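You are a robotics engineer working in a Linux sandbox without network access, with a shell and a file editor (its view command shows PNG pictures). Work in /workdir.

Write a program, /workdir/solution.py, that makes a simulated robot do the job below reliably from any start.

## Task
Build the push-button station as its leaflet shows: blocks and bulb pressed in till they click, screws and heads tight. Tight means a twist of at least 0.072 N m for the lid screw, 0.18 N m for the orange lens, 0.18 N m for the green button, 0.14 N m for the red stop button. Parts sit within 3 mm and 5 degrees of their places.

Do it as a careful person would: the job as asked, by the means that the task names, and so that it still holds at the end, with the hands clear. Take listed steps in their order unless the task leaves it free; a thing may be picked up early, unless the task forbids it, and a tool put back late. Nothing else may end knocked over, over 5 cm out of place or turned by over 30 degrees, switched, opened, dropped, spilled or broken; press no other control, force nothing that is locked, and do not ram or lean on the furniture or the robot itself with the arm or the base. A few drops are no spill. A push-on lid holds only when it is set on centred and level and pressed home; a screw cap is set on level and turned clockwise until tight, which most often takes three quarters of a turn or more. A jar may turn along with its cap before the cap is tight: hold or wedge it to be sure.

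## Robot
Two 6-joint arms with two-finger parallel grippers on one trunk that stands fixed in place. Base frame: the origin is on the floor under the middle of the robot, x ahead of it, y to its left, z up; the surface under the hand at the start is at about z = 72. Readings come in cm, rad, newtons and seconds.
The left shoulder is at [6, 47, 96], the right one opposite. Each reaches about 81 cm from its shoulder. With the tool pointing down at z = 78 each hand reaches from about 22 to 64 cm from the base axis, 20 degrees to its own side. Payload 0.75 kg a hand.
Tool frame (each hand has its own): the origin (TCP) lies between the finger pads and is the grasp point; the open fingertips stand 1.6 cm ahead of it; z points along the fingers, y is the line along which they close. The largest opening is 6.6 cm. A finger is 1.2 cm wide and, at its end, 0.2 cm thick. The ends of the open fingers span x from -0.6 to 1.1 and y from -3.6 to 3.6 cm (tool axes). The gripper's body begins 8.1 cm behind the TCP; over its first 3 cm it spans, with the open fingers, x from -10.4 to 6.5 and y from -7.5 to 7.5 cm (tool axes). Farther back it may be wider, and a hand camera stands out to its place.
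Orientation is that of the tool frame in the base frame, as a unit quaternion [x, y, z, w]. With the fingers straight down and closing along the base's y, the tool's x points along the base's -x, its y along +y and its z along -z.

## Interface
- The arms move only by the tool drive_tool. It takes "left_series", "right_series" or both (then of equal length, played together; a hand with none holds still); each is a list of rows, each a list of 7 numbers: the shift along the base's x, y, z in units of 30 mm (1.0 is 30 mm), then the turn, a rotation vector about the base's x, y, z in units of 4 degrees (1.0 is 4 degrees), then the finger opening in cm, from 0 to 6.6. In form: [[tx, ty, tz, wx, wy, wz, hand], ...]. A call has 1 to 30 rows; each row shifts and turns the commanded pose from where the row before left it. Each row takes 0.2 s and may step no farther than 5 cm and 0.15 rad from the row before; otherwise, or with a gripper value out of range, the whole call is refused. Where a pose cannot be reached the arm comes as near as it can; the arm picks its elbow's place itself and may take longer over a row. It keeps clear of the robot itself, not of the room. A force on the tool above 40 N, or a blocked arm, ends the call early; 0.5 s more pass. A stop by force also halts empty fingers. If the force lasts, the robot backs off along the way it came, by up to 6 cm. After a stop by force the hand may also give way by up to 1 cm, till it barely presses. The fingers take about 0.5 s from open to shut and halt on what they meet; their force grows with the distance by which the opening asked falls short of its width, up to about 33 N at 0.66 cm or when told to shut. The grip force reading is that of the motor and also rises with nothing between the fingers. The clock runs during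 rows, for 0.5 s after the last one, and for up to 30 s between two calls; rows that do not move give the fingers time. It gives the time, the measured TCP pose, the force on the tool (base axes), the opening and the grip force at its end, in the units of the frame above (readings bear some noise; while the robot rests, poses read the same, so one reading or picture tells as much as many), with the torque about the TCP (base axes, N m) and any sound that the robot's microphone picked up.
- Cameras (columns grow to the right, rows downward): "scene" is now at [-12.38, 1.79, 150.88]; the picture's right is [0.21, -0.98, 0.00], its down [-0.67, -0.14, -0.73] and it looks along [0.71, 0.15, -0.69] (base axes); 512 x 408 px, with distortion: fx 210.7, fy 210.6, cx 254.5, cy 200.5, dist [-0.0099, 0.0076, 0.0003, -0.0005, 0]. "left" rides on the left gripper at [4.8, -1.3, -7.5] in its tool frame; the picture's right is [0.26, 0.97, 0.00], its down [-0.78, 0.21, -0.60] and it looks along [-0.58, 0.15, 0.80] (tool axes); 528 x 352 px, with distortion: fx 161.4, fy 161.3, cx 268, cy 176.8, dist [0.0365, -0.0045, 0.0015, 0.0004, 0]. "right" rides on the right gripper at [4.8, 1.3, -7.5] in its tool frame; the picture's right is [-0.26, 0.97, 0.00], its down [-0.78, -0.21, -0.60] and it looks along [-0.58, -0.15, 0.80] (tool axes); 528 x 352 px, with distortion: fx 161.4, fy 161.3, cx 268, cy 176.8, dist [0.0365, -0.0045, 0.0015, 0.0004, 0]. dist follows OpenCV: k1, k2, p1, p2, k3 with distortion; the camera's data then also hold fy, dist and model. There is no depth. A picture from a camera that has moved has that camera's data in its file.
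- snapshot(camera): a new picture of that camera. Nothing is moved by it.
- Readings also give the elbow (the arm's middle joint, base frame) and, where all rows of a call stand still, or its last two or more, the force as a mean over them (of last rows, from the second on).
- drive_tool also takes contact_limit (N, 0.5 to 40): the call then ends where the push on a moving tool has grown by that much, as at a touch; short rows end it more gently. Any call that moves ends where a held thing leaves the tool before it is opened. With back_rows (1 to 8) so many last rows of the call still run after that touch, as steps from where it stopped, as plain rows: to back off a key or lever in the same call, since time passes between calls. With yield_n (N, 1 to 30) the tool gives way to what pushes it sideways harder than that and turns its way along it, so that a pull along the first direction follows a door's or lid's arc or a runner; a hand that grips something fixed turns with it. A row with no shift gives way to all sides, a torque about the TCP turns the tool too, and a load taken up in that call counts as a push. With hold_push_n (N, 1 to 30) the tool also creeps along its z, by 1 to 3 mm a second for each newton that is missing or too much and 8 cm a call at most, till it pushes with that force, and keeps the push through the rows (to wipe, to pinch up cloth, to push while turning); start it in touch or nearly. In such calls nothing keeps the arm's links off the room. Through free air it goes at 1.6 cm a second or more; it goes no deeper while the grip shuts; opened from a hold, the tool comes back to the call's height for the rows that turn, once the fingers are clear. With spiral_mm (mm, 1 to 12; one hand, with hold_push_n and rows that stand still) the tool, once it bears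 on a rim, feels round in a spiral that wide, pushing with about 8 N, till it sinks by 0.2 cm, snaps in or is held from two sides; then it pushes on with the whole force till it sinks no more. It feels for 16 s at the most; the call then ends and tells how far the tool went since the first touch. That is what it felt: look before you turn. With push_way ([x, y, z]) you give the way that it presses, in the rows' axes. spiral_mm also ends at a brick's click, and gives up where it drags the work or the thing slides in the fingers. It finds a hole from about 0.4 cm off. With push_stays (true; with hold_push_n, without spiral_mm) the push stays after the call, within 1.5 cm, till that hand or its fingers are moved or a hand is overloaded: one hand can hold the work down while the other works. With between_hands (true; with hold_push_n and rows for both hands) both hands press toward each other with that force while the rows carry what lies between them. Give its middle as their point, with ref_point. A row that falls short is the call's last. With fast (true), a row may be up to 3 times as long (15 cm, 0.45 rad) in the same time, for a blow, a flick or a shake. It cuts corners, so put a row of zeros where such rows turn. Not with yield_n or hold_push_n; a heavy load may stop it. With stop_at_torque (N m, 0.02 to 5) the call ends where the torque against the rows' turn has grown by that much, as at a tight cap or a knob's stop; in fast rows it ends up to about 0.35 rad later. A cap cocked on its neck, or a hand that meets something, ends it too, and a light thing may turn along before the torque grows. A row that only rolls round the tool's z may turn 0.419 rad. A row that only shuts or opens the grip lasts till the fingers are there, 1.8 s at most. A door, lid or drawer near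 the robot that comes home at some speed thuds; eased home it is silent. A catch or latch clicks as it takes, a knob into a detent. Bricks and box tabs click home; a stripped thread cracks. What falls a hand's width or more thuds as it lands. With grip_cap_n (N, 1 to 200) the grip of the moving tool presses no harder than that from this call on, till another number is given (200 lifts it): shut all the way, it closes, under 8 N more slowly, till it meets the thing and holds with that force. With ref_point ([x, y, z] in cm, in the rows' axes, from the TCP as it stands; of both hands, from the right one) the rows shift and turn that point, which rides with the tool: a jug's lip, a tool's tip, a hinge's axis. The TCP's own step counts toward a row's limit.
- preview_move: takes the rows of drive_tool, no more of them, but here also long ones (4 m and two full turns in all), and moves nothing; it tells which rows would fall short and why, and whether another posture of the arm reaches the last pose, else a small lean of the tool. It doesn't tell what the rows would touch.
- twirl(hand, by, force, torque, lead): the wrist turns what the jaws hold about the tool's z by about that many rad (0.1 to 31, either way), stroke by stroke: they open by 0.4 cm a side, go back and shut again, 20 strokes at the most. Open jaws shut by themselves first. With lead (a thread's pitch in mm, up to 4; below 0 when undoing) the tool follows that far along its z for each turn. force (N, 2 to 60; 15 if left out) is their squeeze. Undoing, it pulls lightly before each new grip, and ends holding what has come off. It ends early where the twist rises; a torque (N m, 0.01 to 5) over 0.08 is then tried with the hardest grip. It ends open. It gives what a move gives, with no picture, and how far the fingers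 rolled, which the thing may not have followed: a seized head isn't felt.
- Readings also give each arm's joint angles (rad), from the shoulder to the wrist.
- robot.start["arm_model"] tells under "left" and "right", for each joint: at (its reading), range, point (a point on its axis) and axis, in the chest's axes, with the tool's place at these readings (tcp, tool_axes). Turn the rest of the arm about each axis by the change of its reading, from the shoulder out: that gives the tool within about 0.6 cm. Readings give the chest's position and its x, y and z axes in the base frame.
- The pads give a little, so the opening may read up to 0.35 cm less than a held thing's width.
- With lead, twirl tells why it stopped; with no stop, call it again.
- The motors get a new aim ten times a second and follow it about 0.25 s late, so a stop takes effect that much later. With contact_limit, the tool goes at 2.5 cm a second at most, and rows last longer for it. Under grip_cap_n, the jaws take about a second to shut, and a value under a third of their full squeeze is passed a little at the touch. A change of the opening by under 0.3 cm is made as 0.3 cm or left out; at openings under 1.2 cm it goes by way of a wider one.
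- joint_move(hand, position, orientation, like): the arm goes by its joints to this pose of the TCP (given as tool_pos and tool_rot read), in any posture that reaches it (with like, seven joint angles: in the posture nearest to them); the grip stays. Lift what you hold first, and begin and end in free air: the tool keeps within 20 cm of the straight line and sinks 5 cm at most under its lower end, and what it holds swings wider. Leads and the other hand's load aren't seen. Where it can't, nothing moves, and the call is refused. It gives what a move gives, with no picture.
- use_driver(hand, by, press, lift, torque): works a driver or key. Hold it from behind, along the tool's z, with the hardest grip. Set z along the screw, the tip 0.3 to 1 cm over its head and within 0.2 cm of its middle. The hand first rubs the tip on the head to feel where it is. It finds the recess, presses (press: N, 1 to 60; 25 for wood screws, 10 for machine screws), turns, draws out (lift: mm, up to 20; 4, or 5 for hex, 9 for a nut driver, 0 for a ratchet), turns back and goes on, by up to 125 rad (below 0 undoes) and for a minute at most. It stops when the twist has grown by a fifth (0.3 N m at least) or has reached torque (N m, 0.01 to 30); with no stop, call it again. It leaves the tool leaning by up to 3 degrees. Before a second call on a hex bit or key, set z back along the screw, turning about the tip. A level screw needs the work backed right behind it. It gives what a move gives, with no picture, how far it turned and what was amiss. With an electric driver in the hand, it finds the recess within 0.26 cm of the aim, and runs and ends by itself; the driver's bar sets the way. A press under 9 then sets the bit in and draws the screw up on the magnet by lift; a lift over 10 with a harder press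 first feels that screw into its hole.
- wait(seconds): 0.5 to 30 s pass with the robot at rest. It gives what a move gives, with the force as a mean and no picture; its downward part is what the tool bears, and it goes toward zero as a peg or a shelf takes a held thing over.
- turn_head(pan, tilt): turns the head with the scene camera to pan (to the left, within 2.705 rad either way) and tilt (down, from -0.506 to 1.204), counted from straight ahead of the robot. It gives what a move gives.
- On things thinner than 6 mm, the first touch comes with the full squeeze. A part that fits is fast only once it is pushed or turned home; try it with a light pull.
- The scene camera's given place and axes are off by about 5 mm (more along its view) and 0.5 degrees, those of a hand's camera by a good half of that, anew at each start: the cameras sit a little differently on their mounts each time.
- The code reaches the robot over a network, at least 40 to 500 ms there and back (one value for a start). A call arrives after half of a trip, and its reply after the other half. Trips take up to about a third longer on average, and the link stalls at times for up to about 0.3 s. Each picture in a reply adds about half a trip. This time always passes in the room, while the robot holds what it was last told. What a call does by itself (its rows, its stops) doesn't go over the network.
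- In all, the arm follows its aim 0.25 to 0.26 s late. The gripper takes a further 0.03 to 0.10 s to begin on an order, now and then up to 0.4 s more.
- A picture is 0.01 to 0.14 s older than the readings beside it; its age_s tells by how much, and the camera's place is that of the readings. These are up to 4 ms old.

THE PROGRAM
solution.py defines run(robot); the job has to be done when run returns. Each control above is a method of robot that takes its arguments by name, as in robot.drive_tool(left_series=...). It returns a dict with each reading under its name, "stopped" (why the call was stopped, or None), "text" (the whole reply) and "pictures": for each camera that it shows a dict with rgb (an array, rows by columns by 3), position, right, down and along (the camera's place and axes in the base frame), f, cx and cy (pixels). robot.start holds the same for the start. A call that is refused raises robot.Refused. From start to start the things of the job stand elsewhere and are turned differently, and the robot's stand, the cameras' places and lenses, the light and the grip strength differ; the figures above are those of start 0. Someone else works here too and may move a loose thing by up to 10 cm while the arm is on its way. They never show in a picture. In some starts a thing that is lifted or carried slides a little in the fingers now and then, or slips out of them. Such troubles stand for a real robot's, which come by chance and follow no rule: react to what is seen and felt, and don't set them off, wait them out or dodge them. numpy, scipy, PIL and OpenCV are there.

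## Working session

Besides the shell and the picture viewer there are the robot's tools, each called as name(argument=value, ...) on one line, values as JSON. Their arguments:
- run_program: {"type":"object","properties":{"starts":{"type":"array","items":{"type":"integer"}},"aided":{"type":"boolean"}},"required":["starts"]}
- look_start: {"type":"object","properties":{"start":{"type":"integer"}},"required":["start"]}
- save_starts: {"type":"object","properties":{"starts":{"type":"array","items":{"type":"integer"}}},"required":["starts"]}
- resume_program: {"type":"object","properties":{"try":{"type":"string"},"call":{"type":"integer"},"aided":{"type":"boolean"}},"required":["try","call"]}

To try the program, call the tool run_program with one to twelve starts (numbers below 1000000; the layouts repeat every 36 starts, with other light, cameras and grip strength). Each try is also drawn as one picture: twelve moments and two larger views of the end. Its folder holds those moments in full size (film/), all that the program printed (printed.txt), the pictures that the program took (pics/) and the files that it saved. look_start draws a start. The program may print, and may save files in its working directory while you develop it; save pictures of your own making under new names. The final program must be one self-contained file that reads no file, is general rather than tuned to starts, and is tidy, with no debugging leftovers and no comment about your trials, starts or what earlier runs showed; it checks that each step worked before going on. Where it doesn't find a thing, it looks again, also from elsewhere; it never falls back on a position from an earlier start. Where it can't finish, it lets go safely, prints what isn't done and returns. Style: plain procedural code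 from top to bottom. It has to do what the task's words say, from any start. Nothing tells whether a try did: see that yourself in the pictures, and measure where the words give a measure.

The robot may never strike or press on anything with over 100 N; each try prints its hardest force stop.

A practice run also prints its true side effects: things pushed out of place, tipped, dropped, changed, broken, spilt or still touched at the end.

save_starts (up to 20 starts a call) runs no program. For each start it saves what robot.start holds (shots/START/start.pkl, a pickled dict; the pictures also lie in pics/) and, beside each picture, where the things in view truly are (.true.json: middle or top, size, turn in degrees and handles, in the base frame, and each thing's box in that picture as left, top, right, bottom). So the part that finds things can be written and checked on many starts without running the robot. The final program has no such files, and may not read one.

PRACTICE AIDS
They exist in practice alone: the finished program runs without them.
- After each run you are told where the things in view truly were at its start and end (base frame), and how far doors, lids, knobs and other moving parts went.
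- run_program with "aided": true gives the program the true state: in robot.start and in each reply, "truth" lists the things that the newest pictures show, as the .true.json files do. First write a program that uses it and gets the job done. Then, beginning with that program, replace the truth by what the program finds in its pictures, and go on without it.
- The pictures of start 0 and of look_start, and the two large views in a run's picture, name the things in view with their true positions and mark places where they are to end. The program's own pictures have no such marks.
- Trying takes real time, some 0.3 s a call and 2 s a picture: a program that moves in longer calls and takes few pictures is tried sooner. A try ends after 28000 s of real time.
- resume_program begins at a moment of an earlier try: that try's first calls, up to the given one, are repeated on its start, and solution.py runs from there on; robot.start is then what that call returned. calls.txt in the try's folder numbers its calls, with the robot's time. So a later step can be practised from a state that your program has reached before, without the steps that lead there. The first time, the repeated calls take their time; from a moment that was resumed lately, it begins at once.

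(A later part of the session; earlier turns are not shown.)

```bash
cd /workdir; cat src/00_head.py src/10_geometry.py src/20_shapes.py src/25_kit.py src/27_parts.py
```

```text
"""Builds the push-button station: blocks, bulb, lid, screws, legend plates and heads, in the leaflet's order."""

from itertools import product
from math import acos, atan2, cos, hypot, pi, radians, sin

import cv2
import numpy as np
from scipy.spatial import ConvexHull
from scipy.spatial.transform import Rotation
# ---------------------------------------------------------------- poses and arm geometry

X, Y, Z = np.eye(3)
DOWN = np.diag([-1.0, 1.0, -1.0])
SIDE = {"left": 1.0, "right": -1.0}
UPPER_ARM, FOREARM, HAND = np.array([5.955, 0.0, 30.0]), 30.0, 19.975
JOINT_LOW = np.array([-3.054, -1.815, 0.035, -3.054, -1.832, -3.054])
JOINT_HIGH = np.array([3.054, 1.2217, 3.106, 3.054, 2.199, 3.054])


def unit(v):
    return np.asarray(v, float) / (np.linalg.norm(v, axis=-1, keepdims=True) + 1e-12)


def rot_x(a):
    return np.array([[1, 0, 0], [0, cos(a), -sin(a)], [0, sin(a), cos(a)]])


def rot_y(a):
    return np.array([[cos(a), 0, sin(a)], [0, 1, 0], [-sin(a), 0, cos(a)]])


def rot_z(a):
    return np.array([[cos(a), -sin(a), 0], [sin(a), cos(a), 0], [0, 0, 1]])


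def rot(vector):
    return cv2.Rodrigues(np.asarray(vector, float))[0]


def rot_vector(R):
    return Rotation.from_matrix(R).as_rotvec()


def pose(R=np.eye(3), p=(0, 0, 0)):
    T = np.eye(4)
    T[:3, :3], T[:3, 3] = R, p
    return T


def shift(p):
    return pose(p=p)


def standing(x, y, z, yaw=0.0):
    return pose(rot_z(yaw), (x, y, z))


def yaw_of(T):
    return atan2(T[1, 0], T[0, 0])


def levelled(T, z):
    return standing(*T[:2, 3], z, yaw_of(T))


def inverse(T):
    return pose(T[:3, :3].T, -T[:3, :3].T @ T[:3, 3])


def apply(T, points):
    """Points moved by a pose, or by each of a stack of poses."""
    return np.asarray(points, float) @ np.swapaxes(T[..., :3, :3], -1, -2) + (T[:3, 3] if T.ndim == 2 else T[:, None, :3, 3])


def nudge(T, step):
    """T shifted by step[:3] and turned about its own origin by step[3:]."""
    return pose(rot(step[3:]) @ T[:3, :3], T[:3, 3] + step[:3])


def difference(A, B):
    """The step that nudges B onto A."""
    return np.r_[A[:3, 3] - B[:3, 3], rot_vector(A[:3, :3] @ B[:3, :3].T)]


def shoulder(hand):
    return np.array([6.0, 47.0 * SIDE[hand], 96.0])


def arm_chain(hand, q):
    """The tool pose, and the axis and a point of each joint."""
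    way = -SIDE[hand]
    waist = rot_z(way * q[0])
    elbow = shoulder(hand) + waist @ rot_y(q[1]) @ UPPER_ARM
    forearm = waist @ rot_y(q[1] + q[2]) @ rot_z(way * q[3])
    wrist = elbow + FOREARM * forearm[:, 2]
    tool = forearm @ rot_y(q[4]) @ rot_z(way * q[5])
    axes = [way * Z, waist[:, 1], waist[:, 1], way * forearm[:, 2], forearm[:, 1], way * tool[:, 2]]
    points = [shoulder(hand), shoulder(hand), elbow, wrist, wrist, wrist]
    return pose(tool, wrist + HAND * tool[:, 2]), np.array(axes), np.array(points)


def forward(hand, q):
    return arm_chain(hand, q)[0]


def jacobian(hand, q):
    T, axes, points = arm_chain(hand, q)
    return np.vstack([np.cross(axes, T[:3, 3] - points).T, axes.T])


def joints_for(hand, T):
    """Joint angles (elbow up, wrist bent down) for one or many tool poses; beyond reach the arm is straight."""
    way, upper, bend = -SIDE[hand], hypot(UPPER_ARM[0], UPPER_ARM[2]), atan2(UPPER_ARM[0], UPPER_ARM[2])
    x, y, z = np.moveaxis(T[..., :3, 3] - HAND * T[..., :3, 2] - shoulder(hand), -1, 0)
    fold = np.arccos(np.clip((x * x + y * y + z * z - upper ** 2 - FOREARM ** 2) / (2 * upper * FOREARM), -1, 1))
    heading = np.arctan2(y, x)
    lean = np.arctan2(np.hypot(x, y), z) - np.arctan2(FOREARM * np.sin(fold), upper + FOREARM * np.cos(fold))
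    cos_h, sin_h, cos_p, sin_p = (f(a)[..., None] for a in (heading, lean + fold) for f in (np.cos, np.sin))
    outward = cos_h * T[..., 0, :3] + sin_h * T[..., 1, :3]
    under = cos_p * outward - sin_p * T[..., 2, :3]
    aside = cos_h * T[..., 1, :3] - sin_h * T[..., 0, :3]
    along = sin_p * outward + cos_p * T[..., 2, :3]
    return np.stack([way * heading, lean - bend, fold + bend, way * np.arctan2(aside[..., 2], under[..., 2]),
                     np.arccos(along[..., 2].clip(-1, 1)), way * np.arctan2(along[..., 1], -along[..., 0])], axis=-1)
# ---------------------------------------------------------------- shapes
# A shape has "edges" (rows of point, direction, the two face normals, sharpness and length)
# and "solids" (convex bodies, as their corners and their face planes).

def edge_rows(a, b, normal_1, normal_2, sharp, spacing):
    a, b = np.asarray(a, float), np.asarray(b, float)
    length = np.linalg.norm(b - a)
    count = max(1, round(length / spacing))
    points = a + np.outer((np.arange(count) + 0.5) / count, b - a)
    return np.c_[points, np.tile(np.r_[unit(b - a), normal_1, normal_2, sharp, length / count], (count, 1))]


def join(*shapes):
    return {"edges": np.vstack([s["edges"] for s in shapes]), "solids": [b for s in shapes for b in s["solids"]]}


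def moved(shape, T):
    edges, R = shape["edges"].copy(), T[:3, :3]
    edges[:, :12] = (edges[:, :12].reshape(-1, 3) @ R.T).reshape(-1, 12)
    edges[:, :3] += T[:3, 3]
    back = inverse(T)
    return {"edges": edges, "solids": [(apply(T, corners), planes @ back) for corners, planes in shape["solids"]]}


def detail(shape, point, radius):
    """A shape with only those of its edges that lie near a point."""
    return {**shape, "edges": shape["edges"][np.linalg.norm(shape["edges"][:, :3] - point, axis=1) < radius]}


def hull(corners):
    """A convex body without edges: it only hides things and stands in the way."""
    found = ConvexHull(corners)
    planes = np.unique(found.equations.round(5), axis=0)
    return {"edges": np.zeros((0, 14)), "solids": [(found.points[found.vertices], planes)]}


def filler(xs, ys, zs):
    return hull([(x, y, z) for x in xs for y in ys for z in zs])


def rectangle(xs, ys):
    return [(xs[0], ys[0]), (xs[1], ys[0]), (xs[1], ys[1]), (xs[0], ys[1])]


def circle(x, y, radius, count=24):
    return [(x + radius * cos(2 * pi * k / count), y + radius * sin(2 * pi * k / count)) for k in range(count)]


def marking(outline, z, spacing=0.3, closed=True):
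    """A line that is seen from above."""
    pairs = zip(outline, outline[1:] + outline[:1] * closed)
    return {"edges": np.vstack([edge_rows((*a, z), (*b, z), Z, Z, 1, spacing) for a, b in pairs]), "solids": []}


def prism(outline, zs, spacing=0.25):
    """The edges of an upright body with an anticlockwise outline."""
    points = np.c_[outline, np.zeros(len(outline))]
    following = np.roll(points, -1, axis=0)
    normals = unit(np.cross(following - points, Z))
    rows = []
    for k, (a, b) in enumerate(zip(points, following)):
        rows += [edge_rows(a + zs[0] * Z, b + zs[0] * Z, normals[k], -Z, 1, spacing),
                 edge_rows(a + zs[1] * Z, b + zs[1] * Z, normals[k], Z, 1, spacing),
                 edge_rows(a + zs[0] * Z, a + zs[1] * Z, normals[k], normals[k - 1], 1, spacing)]
    return {"edges": np.vstack(rows), "solids": []}


def box(xs, ys, zs, spacing=0.25):
    return join(prism(rectangle(xs, ys), zs, spacing), filler(xs, ys, zs))


def lathe(profile, sharp=(), count=32, spacing=0.15):
    """A convex turned body from (radius, z) pairs, bottom to top; sharp lists the rims that show as lines."""
    profile = np.array(profile, float)
    steps = np.diff(profile, axis=0)
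    slopes = np.vstack([[0, -1], unit(np.c_[steps[:, 1], -steps[:, 0]]), [0, 1]])
    half = pi / count
    ahead, behind = rot_z(half), rot_z(-half)
    points = np.c_[profile[:, 0] * (1 + half ** 2 / 3), 0 * profile[:, 0], profile[:, 1]]
    normals = np.c_[slopes[:, 0], 0 * slopes[:, 0], slopes[:, 1]]
    rows = [edge_rows(behind @ p, ahead @ p, normals[k], normals[k + 1], k in sharp, 9) for k, p in enumerate(points)]
    rows += [edge_rows(ahead @ a, ahead @ b, n, ahead @ ahead @ n, 0, spacing)
             for a, b, n in zip(points, points[1:], normals[1:])]
    wedge = {"edges": np.vstack(rows), "solids": []}
    body = hull([(*xy, z) for radius, z in profile for xy in circle(0, 0, radius, 12)])
    return join(body, *[moved(wedge, pose(rot_z(2 * half * k))) for k in range(count)])
# ---------------------------------------------------------------- the kit and the gripper (cm)
# Each part has its origin in the middle of its foot, z up and x away from the robot, as it sits in the station.

TABLE, BOARD_TOP = 72.0, 72.9
PITCH, SCREW_SPAN, SEAT_FLOOR, CASE_TOP, LID_TOP, COLLAR_TOP, TOWER_TOP = 4.6, 7.8, 1.1, 3.46, 2.88, 3.86, 3.28
RING, SHANK, SCREW_LENGTH = 0.18, 3.62, 3.98


def block_shape(*extras):
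    outline = [(-1.89, 0), (1.89, 0), (1.89, 2.14), (0.89, 2.14), (0.89, TOWER_TOP), (-0.89, TOWER_TOP),
               (-0.89, 2.14), (-1.89, 2.14)]
    return join(moved(prism(outline, (-0.89, 0.89)), pose(rot_x(pi / 2))),
                filler((-1.89, 1.89), (-0.89, 0.89), (0, 2.14)), filler((-0.89, 0.89), (-0.89, 0.89), (2, TOWER_TOP)),
                *extras)


def case_shape():
    shapes = [box((-5.44, 5.44), (-11.44, 11.44), (0, 0.63), 0.5), filler((-1, 1), (8.8, 10.6), (0.8, 3)),
              filler((-2.3, 2.3), (-6.7, 6.7), (0, 1.45)), prism(rectangle((-2.9, 2.9), (-8.8, 8.8)), (0.63, CASE_TOP), 0.5)]
    for side in (1, -1):
        shapes += [filler((2.3 * side, 2.9 * side), (-6.7, 6.7), (0, 3.85)),
                   filler((-2.9, 2.9), (6.7 * side, 8.8 * side), (0, CASE_TOP)),
                   filler((-2, 2), (6.4 * side, 6.7 * side), (3.2, 3.85)),
                   marking(circle(0, SCREW_SPAN * side, 0.28, 10), CASE_TOP)]
    for y in (-PITCH, 0, PITCH):
        shapes += [marking(rectangle((-a, a), (y - b, y + b)), 1.53, 0.4) for a, b in ((1.92, 0.95), (2.17, 1.19))]
    return join(*shapes)


def lid_shape():
    collar = join(lathe([(1.09, LID_TOP), (1.09, COLLAR_TOP)], (0,), 24, 0.3), marking(circle(0, 0, 0.76), COLLAR_TOP))
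    return join(box((-2.9, 2.9), (-8.8, 8.8), (0, LID_TOP), 0.5),
                *[moved(collar, shift(y * Y)) for y in (-PITCH, 0, PITCH)],
                *[marking(circle(0, y, 0.29, 10), LID_TOP) for y in (-SCREW_SPAN, SCREW_SPAN)])


def plate_shape():
    rim, bore = circle(0, 0, 1.56, 40), circle(0, 0, 1.13, 40)
    ring = [hull([(*line[k - j], z) for line in (rim, bore) for j in (0, 2, 4) for z in (0, RING)]) for k in range(0, 40, 4)]
    return join(box((-2.89, -1.76), (-1.53, 1.53), (0, 0.84), 0.2), filler((-1.76, -1.2), (-1.53, 1.53), (0, 0.14)), *ring,
                marking(rim[-15:] + rim[:16], RING, closed=False), marking(bore, RING),
                *[marking([(-1.2, 1.05 * side), (-1.2, 1.53 * side), (-1.76, 1.53 * side)], 0.14, 0.2, False)
                  for side in (1, -1)])


def fingers(gap):
    return join(*[moved(FINGER, np.diag([1.0, side, 1, 1]) @ shift(gap / 2 * Y)) for side in (1, -1)])


BOARD = join(marking(rectangle((-16.4, 16.4), (-36.88, 36.88)), 0, 1.0), filler((-16.5, 16.5), (-37, 37), (-0.9, -0.01)),
             box((-0.48, 2.5), (-23, -15), (0, 2.38), 0.5))
CASE, LID, PLATE = case_shape(), lid_shape(), plate_shape()
RIBS = join(*[marking([(-2.7, y + aside), (-1.4, y + aside)], LID_TOP + 0.05, closed=False)
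              for y in (-PITCH, 0, PITCH) for aside in (-1.72, 1.72)])
SWITCH_BLOCK = block_shape(box((-0.29, 0.29), (-0.29, 0.29), (TOWER_TOP, 3.78)))
LAMP_BLOCK = block_shape(marking(circle(0, 0, 0.49, 16), TOWER_TOP))
BULB = join(lathe([(0.6, 1.05), (0.59, 2.13), (0.36, 2.56)], (0, 2), 24), lathe([(0.44, 0), (0.44, 1.05)], (), 24))
SCREW = join(lathe([(0.42, SHANK), (0.42, 3.9), (0.35, SCREW_LENGTH)], (), 24), lathe([(0.23, 0), (0.23, SHANK)], (), 16))
LENS = join(lathe([(1.46, 1.18), (1.43, 2.04), (0.9, 2.55), (0.3, 2.7)], (0,)), lathe([(1.48, 0), (1.48, 1.18)]))
GREEN_BUTTON = join(lathe([(1.5, 1.12), (1.5, 1.45)], (0,)), lathe([(1.1, 1.45), (1.1, 1.84)], (1,)),
                    lathe([(1.5, 0), (1.5, 1.12)]))
STOP_BUTTON = join(lathe([(1.48, 1.53), (1.88, 1.74), (1.88, 2.46), (1.3, 2.8), (0.3, 2.88)], (0,)),
                   lathe([(1.48, 0), (1.48, 1.53)]))
SCREWDRIVER = join(lathe([(0.68, 10.2), (1.12, 10.5), (1.32, 11.0), (1.26, 12.72)], (3,), 24, 0.3),
                   lathe([(1.65, 18.9), (1.6, 19.65), (1.2, 20.2), (0.5, 20.4)], (0,), 24, 0.3),
                   lathe([(1.26, 12.72), (1.55, 14.3), (1.62, 15.5), (1.65, 18.9)], (), 24, 0.5),
                   lathe([(0.05, 0), (0.2, 0.35), (0.21, 1.45)], (), 12), lathe([(0.25, 1.45), (0.25, 10.2)], (), 12, 0.4))

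SCREW_HOLES = np.array([(1, -16.8, 3), (1, -21.2, 3)])
BULB_HOLDER = filler((-7.5, -4.5), (15.7, 18.7), (0, 0.8))
LABEL = filler((-16.3, -14.8), (-5.8, 5.8), (-0.2, 0.1))
LEAFLET = moved(marking(rectangle((0, 30), (-21, 21)), 0, 1.0), pose(rot_y(radians(-60)), 0.5 * Z))
EASEL = join(*[filler((x - 0.5, 19), (-21.5, 21.5), (0, min(1.75 * x + 5, 27))) for x in np.arange(0, 15, 2.5)])
DECK = filler((-20, 19), (-62, 62), (TABLE, 83.4))
DRIVER_BAY = filler((4, 30), (-55, -12), (0, 1))
FIXTURES = join(BOARD, BULB_HOLDER, LABEL)

PAD_X, FINGER_TIP = 0.32, 1.6
FINGER_LINES = [((0.81, 0, 1.6), (-0.17, 0, 1.6)), ((-0.17, -0.01, 1.6), (-2.52, 0.646, -4.986)),
                ((0.825, 0.227, 1.587), (1.828, 2.365, -3.386)), ((0.214, 0.206, -0.224), (0.984, 0.622, -4.282)),
                ((-1.643, 0.729, -5.591), (1.649, 0.757, -5.576))]
FINGER = join({"edges": np.vstack([edge_rows(a, b, X, -X, 1, 0.12) for a, b in FINGER_LINES]), "solids": []},
              hull([(0.9, -0.06, 1.66), (-0.27, -0.06, 1.66), (0.9, 0.28, 1.66), (-0.27, 0.28, 1.66), (2.15, 0.5, -4),
                    (1.95, 2.55, -3.7), (-2.75, 0.62, -5.4), (-2.5, 2.7, -5.4), (-1.9, 2.5, -3.6), (2, 0.65, -5.6)]),
              hull([(x, y, z) for x, z in ((1.9, -3.7), (2.8, -4.6), (2.85, -5.4), (2.2, -7.5), (-2.2, -7.5), (-2.6, -5.4))
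                    for y in (0.55, 2.8)]))
RAIL = filler((-2, 1.5), (-8, 8), (-9, -6.7))
MOUNT = {"left": pose(rot_z(radians(75.16)) @ rot_x(radians(-36.62)), (4.93, -1.35, -7.43)),
         "right": pose(rot_z(radians(104.84)) @ rot_x(radians(-36.64)), (4.86, 1.16, -7.48))}
# ---------------------------------------------------------------- the parts

def kind(shape, tinted, rests, turns, entry, proud, grips, steady=2, bites=(0.5, 0.28)):
    """A kind of part.

    tinted: how many of its solids carry its colour. rests: the sides that it can rest on, each as its own upward
    direction; it may be put down on the first steady ones. turns: in how many turns it looks the same.
    entry: how high over its place it meets the rim. proud: how high it may stand before it is pressed or screwed home.
    grips: for each the middle, the closing axis, the width and a cost. bites: how far the fingertips reach past that middle.
    """
    corners = np.vstack([corners for corners, _ in shape["solids"]])
    middle = (corners.min(0) + corners.max(0)) / 2
    return {"shape": shape, "paint": [(solid[0], k < tinted) for k, solid in enumerate(shape["solids"])],
            "rests": unit(rests), "steady": steady, "turns": turns, "entry": entry, "proud": proud, "grips": grips,
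            "corners": corners, "middle": middle, "radius": np.linalg.norm(corners - middle, axis=1).max(),
            "bites": bites, "creep": 0.11, "lying height": 0.55 * np.ptp(corners, axis=0).min()}


def block_kind(shape, height):
    grips = [((0, 0, 2.95), X, 1.78, 0), ((0, 0, 2.3), Y, 1.78, 0), ((0, 0, 1.2), Y, 1.78, 0.2), ((0, 0, 1.2), X, 3.78, 0.2),
             ((1.75, 0, 1.07), Z, 2.14, 0.8), ((1.55, 0, 1.07), Z, 2.14, 0.7), ((0, 0, height / 2), Z, height, 0.5)]
    for side in (1, -1):
        diagonals = [((1.89, 0, 0), (-1.89, 0, 2.14)), ((1.89, 0, 0), (-0.89, 0, TOWER_TOP)), ((1.89, 0.89, 1.2), (-1.89, -0.89, 1.2))]
        grips += [((a + b) / 2, unit(a - b), np.linalg.norm(a - b) - 0.1, 3) for a, b in np.multiply(diagonals, (side, 1, 1))]
    return {**kind(shape, 2, [Z, Y, X], 2, 0.43, 0.24, grips), "margin": 0.2}


def head_kind(shape, tinted, height, width, lean):
    head = kind(shape, tinted, [Z, X + lean * Z, -Z], ROUND, 0.8, 0.45, [((0, 0, height), Y, width, 0)])
    head["paint"].append((np.c_[circle(0, 0, 1.05, 12), np.zeros(12)], True))
    return head


ROUND = 24
LAMP, SWITCH = block_kind(LAMP_BLOCK, TOWER_TOP), block_kind(SWITCH_BLOCK, 3.78)
PILOT_BULB = kind(BULB, 1, [X, Z], ROUND, 0.85, 0.66, [((0, 0, 1.75), Y, 1.18, 0)], 1)
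COVER = kind(LID, 1, [Z], 1, 0.39, 0.05, [((0, 0, 3.6), axis, 2.18, 0) for axis in (X, Y)])
LID_SCREW = kind(SCREW, 2, [X + 0.055 * Z], ROUND, SHANK, 0.8, [((0, 0, 3.8), Y, 0.86, 0), ((0.18, 0, 3.62), Y, 0.86, 1)])
LEGEND = kind(PLATE, 12, [Z, X, -Z - 0.2 * X], 1, 0.98, 0.1,
              [((-2.33, 0, 0.7), Y, 3.06, 0), ((-2.33, 0, 0.2), Y, 3.06, 0.2)]
              + [((-2.33, y, 0.8), X, 1.13, 0.5 + abs(y)) for y in (-1, 0, 1)])
GREY_LEGEND = {**LEGEND, "paint": LEGEND["paint"] + [(np.c_[rectangle((-2.7, -1.95), (-1.4, 1.4)), [0.85] * 4], False)]}
FACE = CASE_TOP + LID_TOP

KIT = {
    "white lamp block": {**LAMP, "colour": "white", "place": (0, PITCH, SEAT_FLOOR)},
    "green switch block": {**SWITCH, "colour": "green", "place": (0, 0, SEAT_FLOOR)},
    "red switch block": {**SWITCH, "colour": "red", "place": (0, -PITCH, SEAT_FLOOR)},
    "bulb": {**PILOT_BULB, "colour": "cream", "place": (0, PITCH, SEAT_FLOOR + TOWER_TOP - 0.85)},
    "lid": {**COVER, "colour": "yellow", "place": (0, 0, CASE_TOP)},
    "right screw": {**LID_SCREW, "colour": "steel", "place": (0, -SCREW_SPAN, FACE - SHANK)},
    "left screw": {**LID_SCREW, "colour": "steel", "place": (0, SCREW_SPAN, FACE - SHANK)},
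    "black plate": {**GREY_LEGEND, "colour": "black", "place": (0, 0, FACE)},
    "white plate": {**GREY_LEGEND, "colour": "white", "place": (0, PITCH, FACE)},
    "red plate": {**LEGEND, "colour": "red", "place": (0, -PITCH, FACE)},
    "green button": {**head_kind(GREEN_BUTTON, 2, 0.9, 3.0, 0), "colour": "green", "place": (0, 0, FACE + RING)},
    "orange lens": {**head_kind(LENS, 1, 1.2, 2.96, 0), "colour": "orange", "place": (0, PITCH, FACE + RING)},
    "red stop button": {**head_kind(STOP_BUTTON, 1, 2.1, 3.76, 0.23), "colour": "red", "place": (0, -PITCH, FACE + RING)},
}
DRIVER = kind(SCREWDRIVER, 2, [X + 0.059 * Z], ROUND, 0.3, 0, [((0, 0, 17), Y, 3.27, 0)], bites=(1.2,))
PARTS = {**KIT, "screwdriver": {**DRIVER, "colour": "red", "creep": 0.25}}
SCREWS, PLATES = ["right screw", "left screw"], ["black plate", "white plate", "red plate"]
USUAL_SPOTS = {"right screw": SCREW_HOLES, "left screw": SCREW_HOLES, "screwdriver": [(9, -24.5, 1.2)]}
SNAPS = ["white lamp block", "green switch block", "red switch block", "bulb"]

# For what is screwed in: the twist that is asked for, the height of the fingertips over the foot, and the width there.
HEADS = {"green button": (0.18, 0.95, 3.0), "orange lens": (0.18, 1.0, 2.96), "red stop button": (0.14, 1.85, 3.76)}
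THREADS = {**HEADS, **dict.fromkeys(SCREWS, (0.072, 3.72, 0.86))}

STATION = {"shape": join(CASE, *[moved(part["shape"], shift(part["place"])) for part in KIT.values()]),
           "bites": (0.5, 0.28), "grips": [((0, y, 2.6), X, 5.8, 0) for y in (-7, 7)]}
```

```bash
cd /workdir; cat src/30_vision.py src/40_arm.py src/45_room.py
```

```text
# ---------------------------------------------------------------- fitting shapes to pictures
# A view holds a picture, its lens, its camera's pose and the solids that ride in front of it.

def light_of(rgb):
    """A picture in linear light, in which a blurred edge is symmetric."""
    return cv2.GaussianBlur(255 * (rgb.astype(np.float32) / 255) ** 2.2, (0, 0), 0.5)


def view_of(picture):
    lens = np.array([[picture["f"], 0, picture["cx"]], [0, picture.get("fy", picture["f"]), picture["cy"]], [0, 0, 1]])
    axes = Rotation.from_matrix(np.c_[picture["right"], picture["down"], picture["along"]]).as_matrix()
    rgb = np.asarray(picture["rgb"], np.uint8)
    return {"rgb": rgb, "tone": light_of(rgb), "lens": lens, "dist": np.array(picture.get("dist", [0] * 5), float),
            "camera": pose(axes, picture["position"]), "solids": []}


def project(view, points):
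    """Pixels and depths of points in the base frame."""
    local = (np.asarray(points, float) - view["camera"][:3, 3]) @ view["camera"][:3, :3]
    depth = np.maximum(local[..., 2], 1e-3)
    x, y = np.clip(local[..., 0] / depth, -2.2, 2.2), np.clip(local[..., 1] / depth, -1.6, 1.6)
    k1, k2, p1, p2 = view["dist"][:4]
    r2 = x * x + y * y
    scale = 1 + k1 * r2 + k2 * r2 * r2
    bent = np.stack([x * scale + 2 * p1 * x * y + p2 * (r2 + 2 * x * x),
                     y * scale + 2 * p2 * x * y + p1 * (r2 + 2 * y * y)], axis=-1)
    return bent * view["lens"].diagonal()[:2] + view["lens"][:2, 2], local[..., 2]


def rays(view, pixels):
    flat = cv2.undistortPoints(np.asarray(pixels, float).reshape(-1, 1, 2), view["lens"], view["dist"])[:, 0]
    return unit(np.c_[flat, np.ones(len(flat))] @ view["camera"][:3, :3].T)


def on_level(view, pixels, z):
    """Where the lines of sight through pixels meet the height z."""
    eye, way = view["camera"][:3, 3], rays(view, pixels)
    return eye + way * ((z - eye[2]) / np.minimum(way[:, 2:], -1e-3))


def in_picture(view, pixels, depth, margin=4):
    rows, columns = view["rgb"].shape[:2]
    return (depth > 2) & (pixels > margin).all(-1) & (pixels < (columns - margin, rows - margin)).all(-1)


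def first_hit(eye, points, solids, inset=0.02):
    """At what share of the way from the eye to each point the first solid is met; 1 if none is."""
    shares = np.ones(len(points))
    sight = points - eye
    way = unit(sight)
    for corners, planes in solids:
        middle = corners.mean(0)
        radius2, offset = ((corners - middle) ** 2).sum(1).max(), middle - eye
        near = np.flatnonzero(offset @ offset - (way @ offset) ** 2 < radius2)
        if len(near):
            rate = planes[:, :3] @ sight[near].T + 1e-12
            crossing = -(planes[:, :3] @ eye + planes[:, 3] + inset)[:, None] / rate
            enter, leave = np.where(rate < 0, crossing, 0).max(0).clip(0), np.where(rate > 0, crossing, 1).min(0)
            shares[near] = np.minimum(shares[near], np.where(enter < leave, enter, 1))
    return shares


def hidden(eye, points, solids, inset=0.02):
    """Which points lie behind or inside one of the solids."""
    return first_hit(eye, points, solids, inset) < 1


def sample(image, pixels):
    return cv2.remap(image, pixels.astype(np.float32), None, cv2.INTER_LINEAR, borderMode=cv2.BORDER_REPLICATE)


def visible_edges(view, shape, T, others=()):
    """Numbers of the edge rows that the camera can see when the shape is at T."""
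    edges, eye = shape["edges"], apply(inverse(T), view["camera"][:3, 3])
    sight = eye - edges[:, :3]
    first, second = (sight * edges[:, 6:9]).sum(1) > 0, (sight * edges[:, 9:12]).sum(1) > 0
    keep = np.flatnonzero((first != second) | (first & (edges[:, 12] > 0)))
    keep = keep[in_picture(view, *project(view, apply(T, edges[keep, :3])))]
    keep = keep[~hidden(eye, edges[keep, :3], shape["solids"])]
    return keep[~hidden(view["camera"][:3, 3], apply(T, edges[keep, :3]), view["solids"] + list(others))]


def edge_pixels(view, edges, T):
    """For edge rows: points, pixels, normals in the picture, and the length in pixels that each stands for."""
    points = apply(T, edges[:, :3])
    pixels = project(view, points)[0]
    along = (project(view, points + 0.01 * edges[:, 3:6] @ T[:3, :3].T)[0] - pixels) / 0.01
    return points, pixels, unit(along[:, ::-1] * (1, -1)), np.linalg.norm(along, axis=1) * edges[:, 13]


def edge_candidates(view, pixels, normals, reach):
    """Offsets along the normals, and strengths (0 to 1), of the three clearest steps in colour near each pixel."""
    steps = np.arange(-reach - 1.5, reach + 1.6, 0.5)
    line = pixels[:, None] + steps[None, :, None] * normals[:, None]
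    aside = (normals[:, ::-1] * (1, -1))[:, None]
    strips = [sample(view["tone"], line + k * aside) for k in (-1, 0, 1)]
    profile = sum(strips) / 3
    across = np.linalg.norm(profile[:, 4:] + profile[:, 3:-1] - profile[:, 1:-3] - profile[:, :-4], axis=2) / 3
    along = np.linalg.norm(strips[2] - strips[0], axis=2)[:, 3:-3] / 2
    before, here, after = across[:, :-2], across[:, 1:-1], across[:, 2:]
    contrast = np.maximum(here - 1.2 * along, 0) * 20 / (profile[:, 3:-3].mean(2) + 2) ** 0.75
    peaks = np.where((here > before) & (here >= after), contrast, 0)
    best = np.argsort(-peaks, axis=1)[:, :3]
    offsets = steps[3:-3] + 0.25 * (after - before) / np.maximum(2 * here - before - after, 1e-6)
    strength = np.take_along_axis(peaks, best, 1)
    return np.take_along_axis(offsets, best, 1).clip(-99, 99), strength ** 2 / (strength ** 2 + 3.0 ** 2)


def pixel_gradient(view, points, pixels, normals):
    """How far each pixel moves along its normal for a shift of its point."""
    return np.stack([((project(view, points + 0.01 * axis)[0] - pixels) * normals).sum(1) / 0.01
                     for axis in np.eye(3)], axis=1)


def edge_evidence(view, shape, T, reach, others=()):
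    """For each visible edge: how it moves in the picture as T is nudged, the steps in colour near it, its weight."""
    edges = shape["edges"][visible_edges(view, shape, T, others)]
    if not len(edges):
        return np.zeros((0, 6)), np.zeros((0, 3)), np.zeros((0, 3)), np.zeros(0)
    points, pixels, normals, spans = edge_pixels(view, edges, T)
    gradient = pixel_gradient(view, points, pixels, normals)
    slopes = np.c_[gradient, np.cross(points - T[:3, 3], gradient)]
    return (slopes, *edge_candidates(view, pixels, normals, reach), np.minimum(spans, 6))


def best_step(evidence, known, pull, reach):
    """The step that best explains the evidence and the prior residuals; the share of edges found; their length."""
    slopes, offsets, strengths, weights = map(np.concatenate, zip(*evidence))
    step = np.zeros(slopes.shape[1])
    for width in np.geomspace(0.7 * reach, max(0.2 * reach, 0.5), 6):
        match = strengths * np.exp(-0.5 * ((offsets - (slopes @ step)[:, None]) / width) ** 2)
        share = match / (match.sum(1, keepdims=True) + 0.15) * (weights / (6 * width ** 2))[:, None]
        normal = (slopes.T * share.sum(1)) @ slopes + pull.T @ pull + 1e-3 * np.eye(len(step))
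        step = np.linalg.solve(normal, slopes.T @ (share * offsets).sum(1) - pull.T @ known)
    match = strengths * np.exp(-0.5 * ((offsets - (slopes @ step)[:, None]) / 0.7) ** 2)
    return step, match.max(1) @ weights / (weights.sum() + 1e-9), weights.sum()


def fit(views, shape, T, prior, reaches=(6, 3, 2), others=()):
    """Moves a shape from T onto the edges in the views.

    prior(T) gives residuals, in standard deviations, for what else is known about the pose.
    Returns the pose, the share of the visible edges that were found, and their length in pixels.
    """
    for reach in reaches:
        known = prior(T)
        pull = np.stack([(prior(nudge(T, 1e-4 * axis)) - known) / 1e-4 for axis in np.eye(6)], axis=1)
        evidence = [edge_evidence(view, shape, T, reach, others) for view in views]
        step, found, length = best_step(evidence, known, pull, reach)
        T = nudge(T, step)
    return T, found, length


def best_fit(results):
    return max(results, key=lambda result: result[1])


def near_pose(T0, shift_sd, turn_sd):
    """A prior that ties a pose to T0 (cm and degrees, one number or one for each base axis)."""
    spread = np.r_[np.ones(3) * shift_sd, np.radians(np.ones(3) * turn_sd)]
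    return lambda T: difference(T, T0) / spread


def edges_found(views, shape, T, others=()):
    """The share of a shape's edges that show where they would be at T."""
    return fit(views, shape, T, near_pose(T, 0.03, 0.3), (2,), others)[1]
# ---------------------------------------------------------------- the arms: readings, errors and fine motion
# An arm's "errors" are the shift (3) and tilt (2) of its base, its joint offsets (6) and its camera's offset (6).

ERROR_SPREAD = np.r_[0.5, 0.5, 0.4, np.radians([0.5, 0.5, 0.8, 0.7, 0.7, 3, 3, 3]), 0.3, 0.3, 0.5, np.radians([0.3] * 3)]
FRICTION = np.array([5.2, 12, 7, 2, 3, 5]) / 1000
SAG = np.array([0, 0.40, 0.52, 0.8, 1.0, 0]) / 1000
STIFFNESS = np.array([43, 250, 227, 78, 60, 10.4])


class Setback(Exception):
    """A step did not work and has to be begun again."""


def new_arm(hand):
    return {"hand": hand, "errors": np.zeros(17), "play": np.zeros(6), "opening": 6.6, "aim": None, "synced": False,
            "holds": None, "in hand": None, "as gripped": None, "shunned": []}


def base_of(hand, errors):
    return shift(shoulder(hand) + errors[:3]) @ pose(rot([*errors[3:5], 0])) @ shift(-shoulder(hand))


def tool_at(hand, errors, q):
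    return base_of(hand, errors) @ forward(hand, q + errors[5:11])


def camera_at(hand, errors, q):
    return tool_at(hand, errors, q) @ nudge(MOUNT[hand], errors[11:17])


def tool_pose(arm, q=None):
    """Where the tool truly is at the joint readings q, or now."""
    return tool_at(arm["hand"], arm["errors"], arm["q"] if q is None else q)


def readings_for(arm, T):
    """The joint readings at which the tool truly is at T."""
    return joints_for(arm["hand"], inverse(base_of(arm["hand"], arm["errors"])) @ T) - arm["errors"][5:11]


def blend(hand, angles, T):
    """Joint angles from two noisy readings of them: the angles themselves and a tool pose."""
    trust = 1 / np.r_[[0.012] * 3, [0.0008] * 3]
    rows = np.vstack([jacobian(hand, angles) * trust[:, None], np.eye(6) / 0.0005])
    return angles + np.linalg.lstsq(rows, np.r_[difference(T, forward(hand, angles)) * trust, np.zeros(6)], rcond=None)[0]


def take_readings(cell, reply):
    for hand, arm in cell["arms"].items():
        T = pose(Rotation.from_quat(reply[hand + "_tool_rot"]).as_matrix(), reply[hand + "_tool_pos"])
        arm["q"] = blend(hand, np.array(reply[hand + "_joint angles"])[[0, 1, 3, 4, 5, 6]], T)
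        arm["gap"] = reply[hand + "_finger_gap"]
        arm["force"] = np.array(reply.get(hand + "_mean force", reply[hand + "_wrist_force"]), float)
        arm["moment"] = np.array(reply[hand + "_moment"], float)
    cell["clicks"] += sum("snap" in line or "click" in line for line in reply["text"].split("\n") if line.startswith("heard"))


def rows_between(hand, start, end):
    """Rows that follow the straight line between two sets of joint angles."""
    roll_only = np.abs(end - start)[:5].max() < 1e-6
    count = 1
    while True:
        poses = [forward(hand, start + (end - start) * k / count) for k in range(count + 1)]
        steps = np.array([difference(b, a) for a, b in zip(poses, poses[1:])])
        excess = max(np.linalg.norm(steps[:, :3], axis=1).max() / 4.0,
                     np.linalg.norm(steps[:, 3:], axis=1).max() / (0.4 if roll_only else 0.145))
        if excess <= 1:
            return np.c_[steps[:, :3] / 3, np.degrees(steps[:, 3:]) / 4].tolist()
        count = max(count + 1, int(count * excess))


def drive(cell, arm, aims, opening=None, **limits):
    """Sends the motors through the joint aims. Returns why the arm stopped early, or None."""
    hand, rows = arm["hand"], []
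    if opening is not None:
        arm["opening"] = float(np.clip(opening, 0, 6.6))
    for aim in aims:
        rows += [row + [arm["opening"]] for row in rows_between(hand, arm["aim"], aim)]
        arm["aim"] = aim
    for first in range(0, len(rows), 30):
        reply = cell["robot"].drive_tool(**{hand + "_series": rows[first:first + 30]}, **limits)
        take_readings(cell, reply)
        stop = reply["stopped"] or ("out of reach" if "out of reach" in reply["text"] else None)
        if stop:
            arm["aim"], arm["synced"] = arm["q"].copy(), False
            return stop
    return None


def sag(hand, q):
    """What has to be added to joint aims to bear the arm's own weight."""
    T, axes, points = arm_chain(hand, q)
    return SAG * (axes * np.cross(apply(T, (0.6, 0, -10.5)) - points, Z)).sum(1)


def synchronise(cell, arm):
    """In free air: gives the motors an aim that is known exactly, where the arm is. A straight wrist is bent."""
    aim = arm["q"] + sag(arm["hand"], arm["q"])
    if aim[4] < 0.12:
        aim = np.r_[aim[:3] - 0.15 * Y, 0, 0.4, 0]
    T = forward(arm["hand"], aim)
    try:
        reply = cell["robot"].joint_move(hand=arm["hand"], position=T[:3, 3].tolist(), like=np.insert(aim, 2, 0).tolist(),
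                                         orientation=Rotation.from_matrix(T[:3, :3]).as_quat().tolist())
    except cell["robot"].Refused:
        arm["aim"] = arm["q"].copy() if arm["aim"] is None else arm["aim"]
        return
    take_readings(cell, reply)
    arm["aim"], arm["synced"] = aim, not reply["stopped"]


def send(cell, arm, aims, opening=None):
    stop = drive(cell, arm, aims, opening)
    if stop:
        raise Setback(f"the {arm['hand']} arm stopped: {stop}")


def aims_along(arm, path, push):
    """The joint aims that take an arm through a path of joint readings, against its weight and its friction, as it pushes."""
    aims = []
    for before, q in zip([arm["q"], *path], path):
        arm["play"] = np.clip(arm["play"] + (q - before) / FRICTION, -1, 1)
        aims.append(q + sag(arm["hand"], q) + FRICTION * arm["play"] + bearing(arm, push, q))
    return aims


def follow(cell, arm, path, opening=None, push=np.zeros(3)):
    send(cell, arm, aims_along(arm, path, push), opening)


def glide(cell, arm, T):
    """Takes the tool to T along a straight line, to within some millimetres."""
    start = tool_pose(arm)
    step = difference(T, start)
    count = int(np.linalg.norm(step[:3]) / 1.5 + np.linalg.norm(step[3:]) / 0.14) + 1
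    follow(cell, arm, [readings_for(arm, nudge(start, step * (k + 1) / count)) for k in range(count)])


def shift_command(cell, arm, ways, opening=None):
    """Shifts the commanded pose by each of the ways, all counted from where it is now."""
    command = forward(arm["hand"], arm["aim"])
    send(cell, arm, [joints_for(arm["hand"], shift(way) @ command) for way in ways], opening)


def relax(cell, arm):
    """Takes the strain off the arm, so that it does not spring aside as the fingers open."""
    send(cell, arm, [arm["q"] + sag(arm["hand"], arm["q"])] * 2)
    arm["play"] = np.zeros(6)


def set_fingers(cell, arm, opening, rows=2):
    send(cell, arm, [arm["aim"]] * rows, opening)


def align(cell, arm, T, point, tolerance, up=Z):
    """In free air: comes down onto T again and again, till a point of the tool is over its place.

    Friction and the coarse steps of the motors spoil small corrections. So each try comes the same way,
    from above and from one side, with the same commanded orientation. Returns by how much the point is off.
    """
    hand, q = arm["hand"], readings_for(arm, T)
    aside = unit(np.cross(Z, T[:3, 3] - shoulder(hand)))
    rates = np.linalg.solve(jacobian(hand, q), np.c_[np.r_[-up, 0, 0, 0], np.r_[-aside, 0, 0, 0]])
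    side = 1 if rates[0, 0] * rates[0, 1] >= 0 else -1
    play = (rates @ (1.5, 0.7 * side) / FRICTION).clip(-1, 1)
    command = forward(hand, q + sag(hand, q) + FRICTION * play)
    ways = [2.0 * up, 2.2 * up + 0.8 * side * aside, 2.2 * up + 0.8 * side * aside] + [k * up for k in (2.0, 1.2, 0.7, 0.3, 0)]
    for tries in range(10):
        send(cell, arm, [joints_for(hand, shift(way) @ command) for way in ways])
        arm["play"] = play
        miss = apply(tool_pose(arm), point) - apply(T, point)
        if np.linalg.norm(miss - (miss @ up) * up) < tolerance * (1 + tries / 8) and -0.15 < miss @ up < 0.3:
            break
        if miss @ up > 0.3 and arm["force"] @ up > 14:
            raise Setback(f"the {hand} hand has met something on its way down")
        command = shift(-miss * max(1 - 0.2 * tries, 0.5)) @ command
    return miss


def bears(arm):
    return arm["force"][2] > 4


def lower(cell, arm, point, goal, up=Z, give=0.45, gently=False):
    """Comes down till a point of the tool is level with the goal, or till it bears on something.

    Returns how high above the goal it has stayed.
    """
    height, lost = (apply(tool_pose(arm), point) - goal) @ up, 0
    for _ in range(25):
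        if height < 0.06 or lost > give or (gently and bears(arm)):
            break
        step = np.clip(0.7 * height, 0.14, 0.2 if gently else 0.25 if lost > 0.15 else 0.45)
        shift_command(cell, arm, [-step * up])
        before, height = height, (apply(tool_pose(arm), point) - goal) @ up
        lost = max(0, lost + step - 1.3 * (before - height))
    return height


def bearing(arm, force, q=None):
    """What has to be added to the joint aims for the tool to exert a force (N), at the joint readings q or now."""
    return jacobian(arm["hand"], arm["q"] if q is None else q)[:3].T @ force / 100 / STIFFNESS


def photograph(cell, arm):
    hand = arm["hand"]
    view = view_of(cell["robot"].snapshot(camera=hand)["pictures"][hand])
    view.update(hand=hand, gap=arm["gap"], q=blend(hand, arm["q"], view["camera"] @ inverse(MOUNT[hand])))
    return place_view(view, arm["errors"])


def place_view(view, errors):
    """Puts a hand's picture, and the fingers in it, where they truly were."""
    view["tool"] = tool_at(view["hand"], errors, view["q"])
    view["camera"] = camera_at(view["hand"], errors, view["q"])
    view["solids"] = moved(join(fingers(view["gap"]), RAIL), view["tool"])["solids"]
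    return view
# ---------------------------------------------------------------- what stands in the way
# A relief is a map of the highest thing over each spot of the bench.

MAP_CORNER, MAP_STEP, MAP_SIZE = np.array([10.0, -70.0]), 0.2, (450, 700)
BODY_POINTS = np.array([(x, y, -8.1) for x in np.linspace(-10.4, 6.5, 7) for y in np.linspace(-7.5, 7.5, 6)]
                       + list(product((-10.4, 6.5), (-7.5, 0, 7.5), [-11.1])) + list(product((-5, 5), (-4, 4), [-20])))


def finger_points(gap):
    return np.array([(x, side * (gap / 2 + y), 1.6 - back)
                     for back in (0, 0.3, 0.6, 1, 1.5, 2.1, 2.8, 3.6, 4.6, 6.2) for side in (1, -1)
                     for x in np.linspace(-0.17 - 0.36 * back, 0.81 + 0.28 * back, 3)
                     for y in (0.1 * back, min(0.22 + 0.43 * back, 2.8))])


def solids_of(cell, name):
    shape, T = {"board": FIXTURES, "case": CASE, "leaflet": EASEL}.get(name) or PARTS[name]["shape"], cell["poses"][name]
    back = inverse(T)
    return [(apply(T, corners), planes @ back) for corners, planes in shape["solids"]]


def solids_about(cell, without=()):
    """The solids of the robot's deck and of everything that is known to stand on the bench."""
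    return [solid for name in cell["poses"] if name not in without for solid in solids_of(cell, name)] + DECK["solids"]


def station_shape(cell):
    return join(CASE, *[moved(PARTS[name]["shape"], T) for name, T in cell["fitted"].items()])


def move_station(cell, T):
    """Notes a new pose of the case, and with it of all that is fitted to it."""
    case = levelled(T, BOARD_TOP)
    cell["poses"].update({name: case @ place for name, place in cell["fitted"].items()}, case=case)


def raised(heights, solids):
    """A relief with some more solids on it."""
    added = np.full(MAP_SIZE, TABLE, np.float32)
    for corners, _ in sorted(solids, key=lambda solid: solid[0][:, 2].max()):
        outline = cv2.convexHull(((corners[:, 1::-1] - MAP_CORNER[::-1]) / MAP_STEP * 16).astype(np.int32))
        cv2.fillConvexPoly(added, outline, corners[:, 2].max(), shift=4)
    return np.maximum(heights, added)


def relief(cell, without=()):
    """The relief as it is ("fine") and with a margin ("wide")."""
    fine = raised(TABLE, solids_about(cell, without))
    return {"fine": fine, "wide": cv2.dilate(fine, cv2.getStructuringElement(cv2.MORPH_ELLIPSE, (17, 17)))}


def height_at(heights, points):
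    cells = np.rint((points[..., :2] - MAP_CORNER) / MAP_STEP).astype(int)
    return heights[cells[..., 0].clip(0, MAP_SIZE[0] - 1), cells[..., 1].clip(0, MAP_SIZE[1] - 1)]


def clearance(heights, T, points):
    """How high above a relief the lowest of some points is, for one pose of them or for many."""
    placed = apply(T, points)
    return (placed[..., 2] - height_at(heights, placed)).min(-1)


def travel(cell, arm, T, opening=None):
    """Takes the tool to T by its joints, lifting it and what it holds over all that lies on the way."""
    if not arm["synced"]:
        synchronise(cell, arm)
    start, end = arm["q"], readings_for(arm, T)
    path = np.linspace(start, end, int((np.abs(end - start) / (0.06, 0.06, 0.1, 0.14, 0.12, 0.14)).max()) + 2)
    cloud = [finger_points(arm["gap"]), BODY_POINTS] + ([] if opening is None else [finger_points(opening)])
    if arm["holds"]:
        cloud.append(apply(arm["in hand"], PARTS[arm["holds"]]["shape"]["edges"][::4, :3]))
    room, tools = relief(cell)["wide"], np.array([tool_pose(arm, q) for q in path])
    lifts = np.pad((1.5 - clearance(room, tools, np.vstack(cloud))).clip(0, 15), 1)
    lifts = np.max([lifts[:-2], lifts[1:-1], lifts[2:]], axis=0)
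    lifts = np.minimum(np.maximum.accumulate(lifts), np.maximum.accumulate(lifts[::-1])[::-1])
    path[:, 1] -= lifts / np.linalg.norm((tools[:, :3, 3] - shoulder(arm["hand"]))[:, :2], axis=1)
    follow(cell, arm, [*path, end], opening)
```

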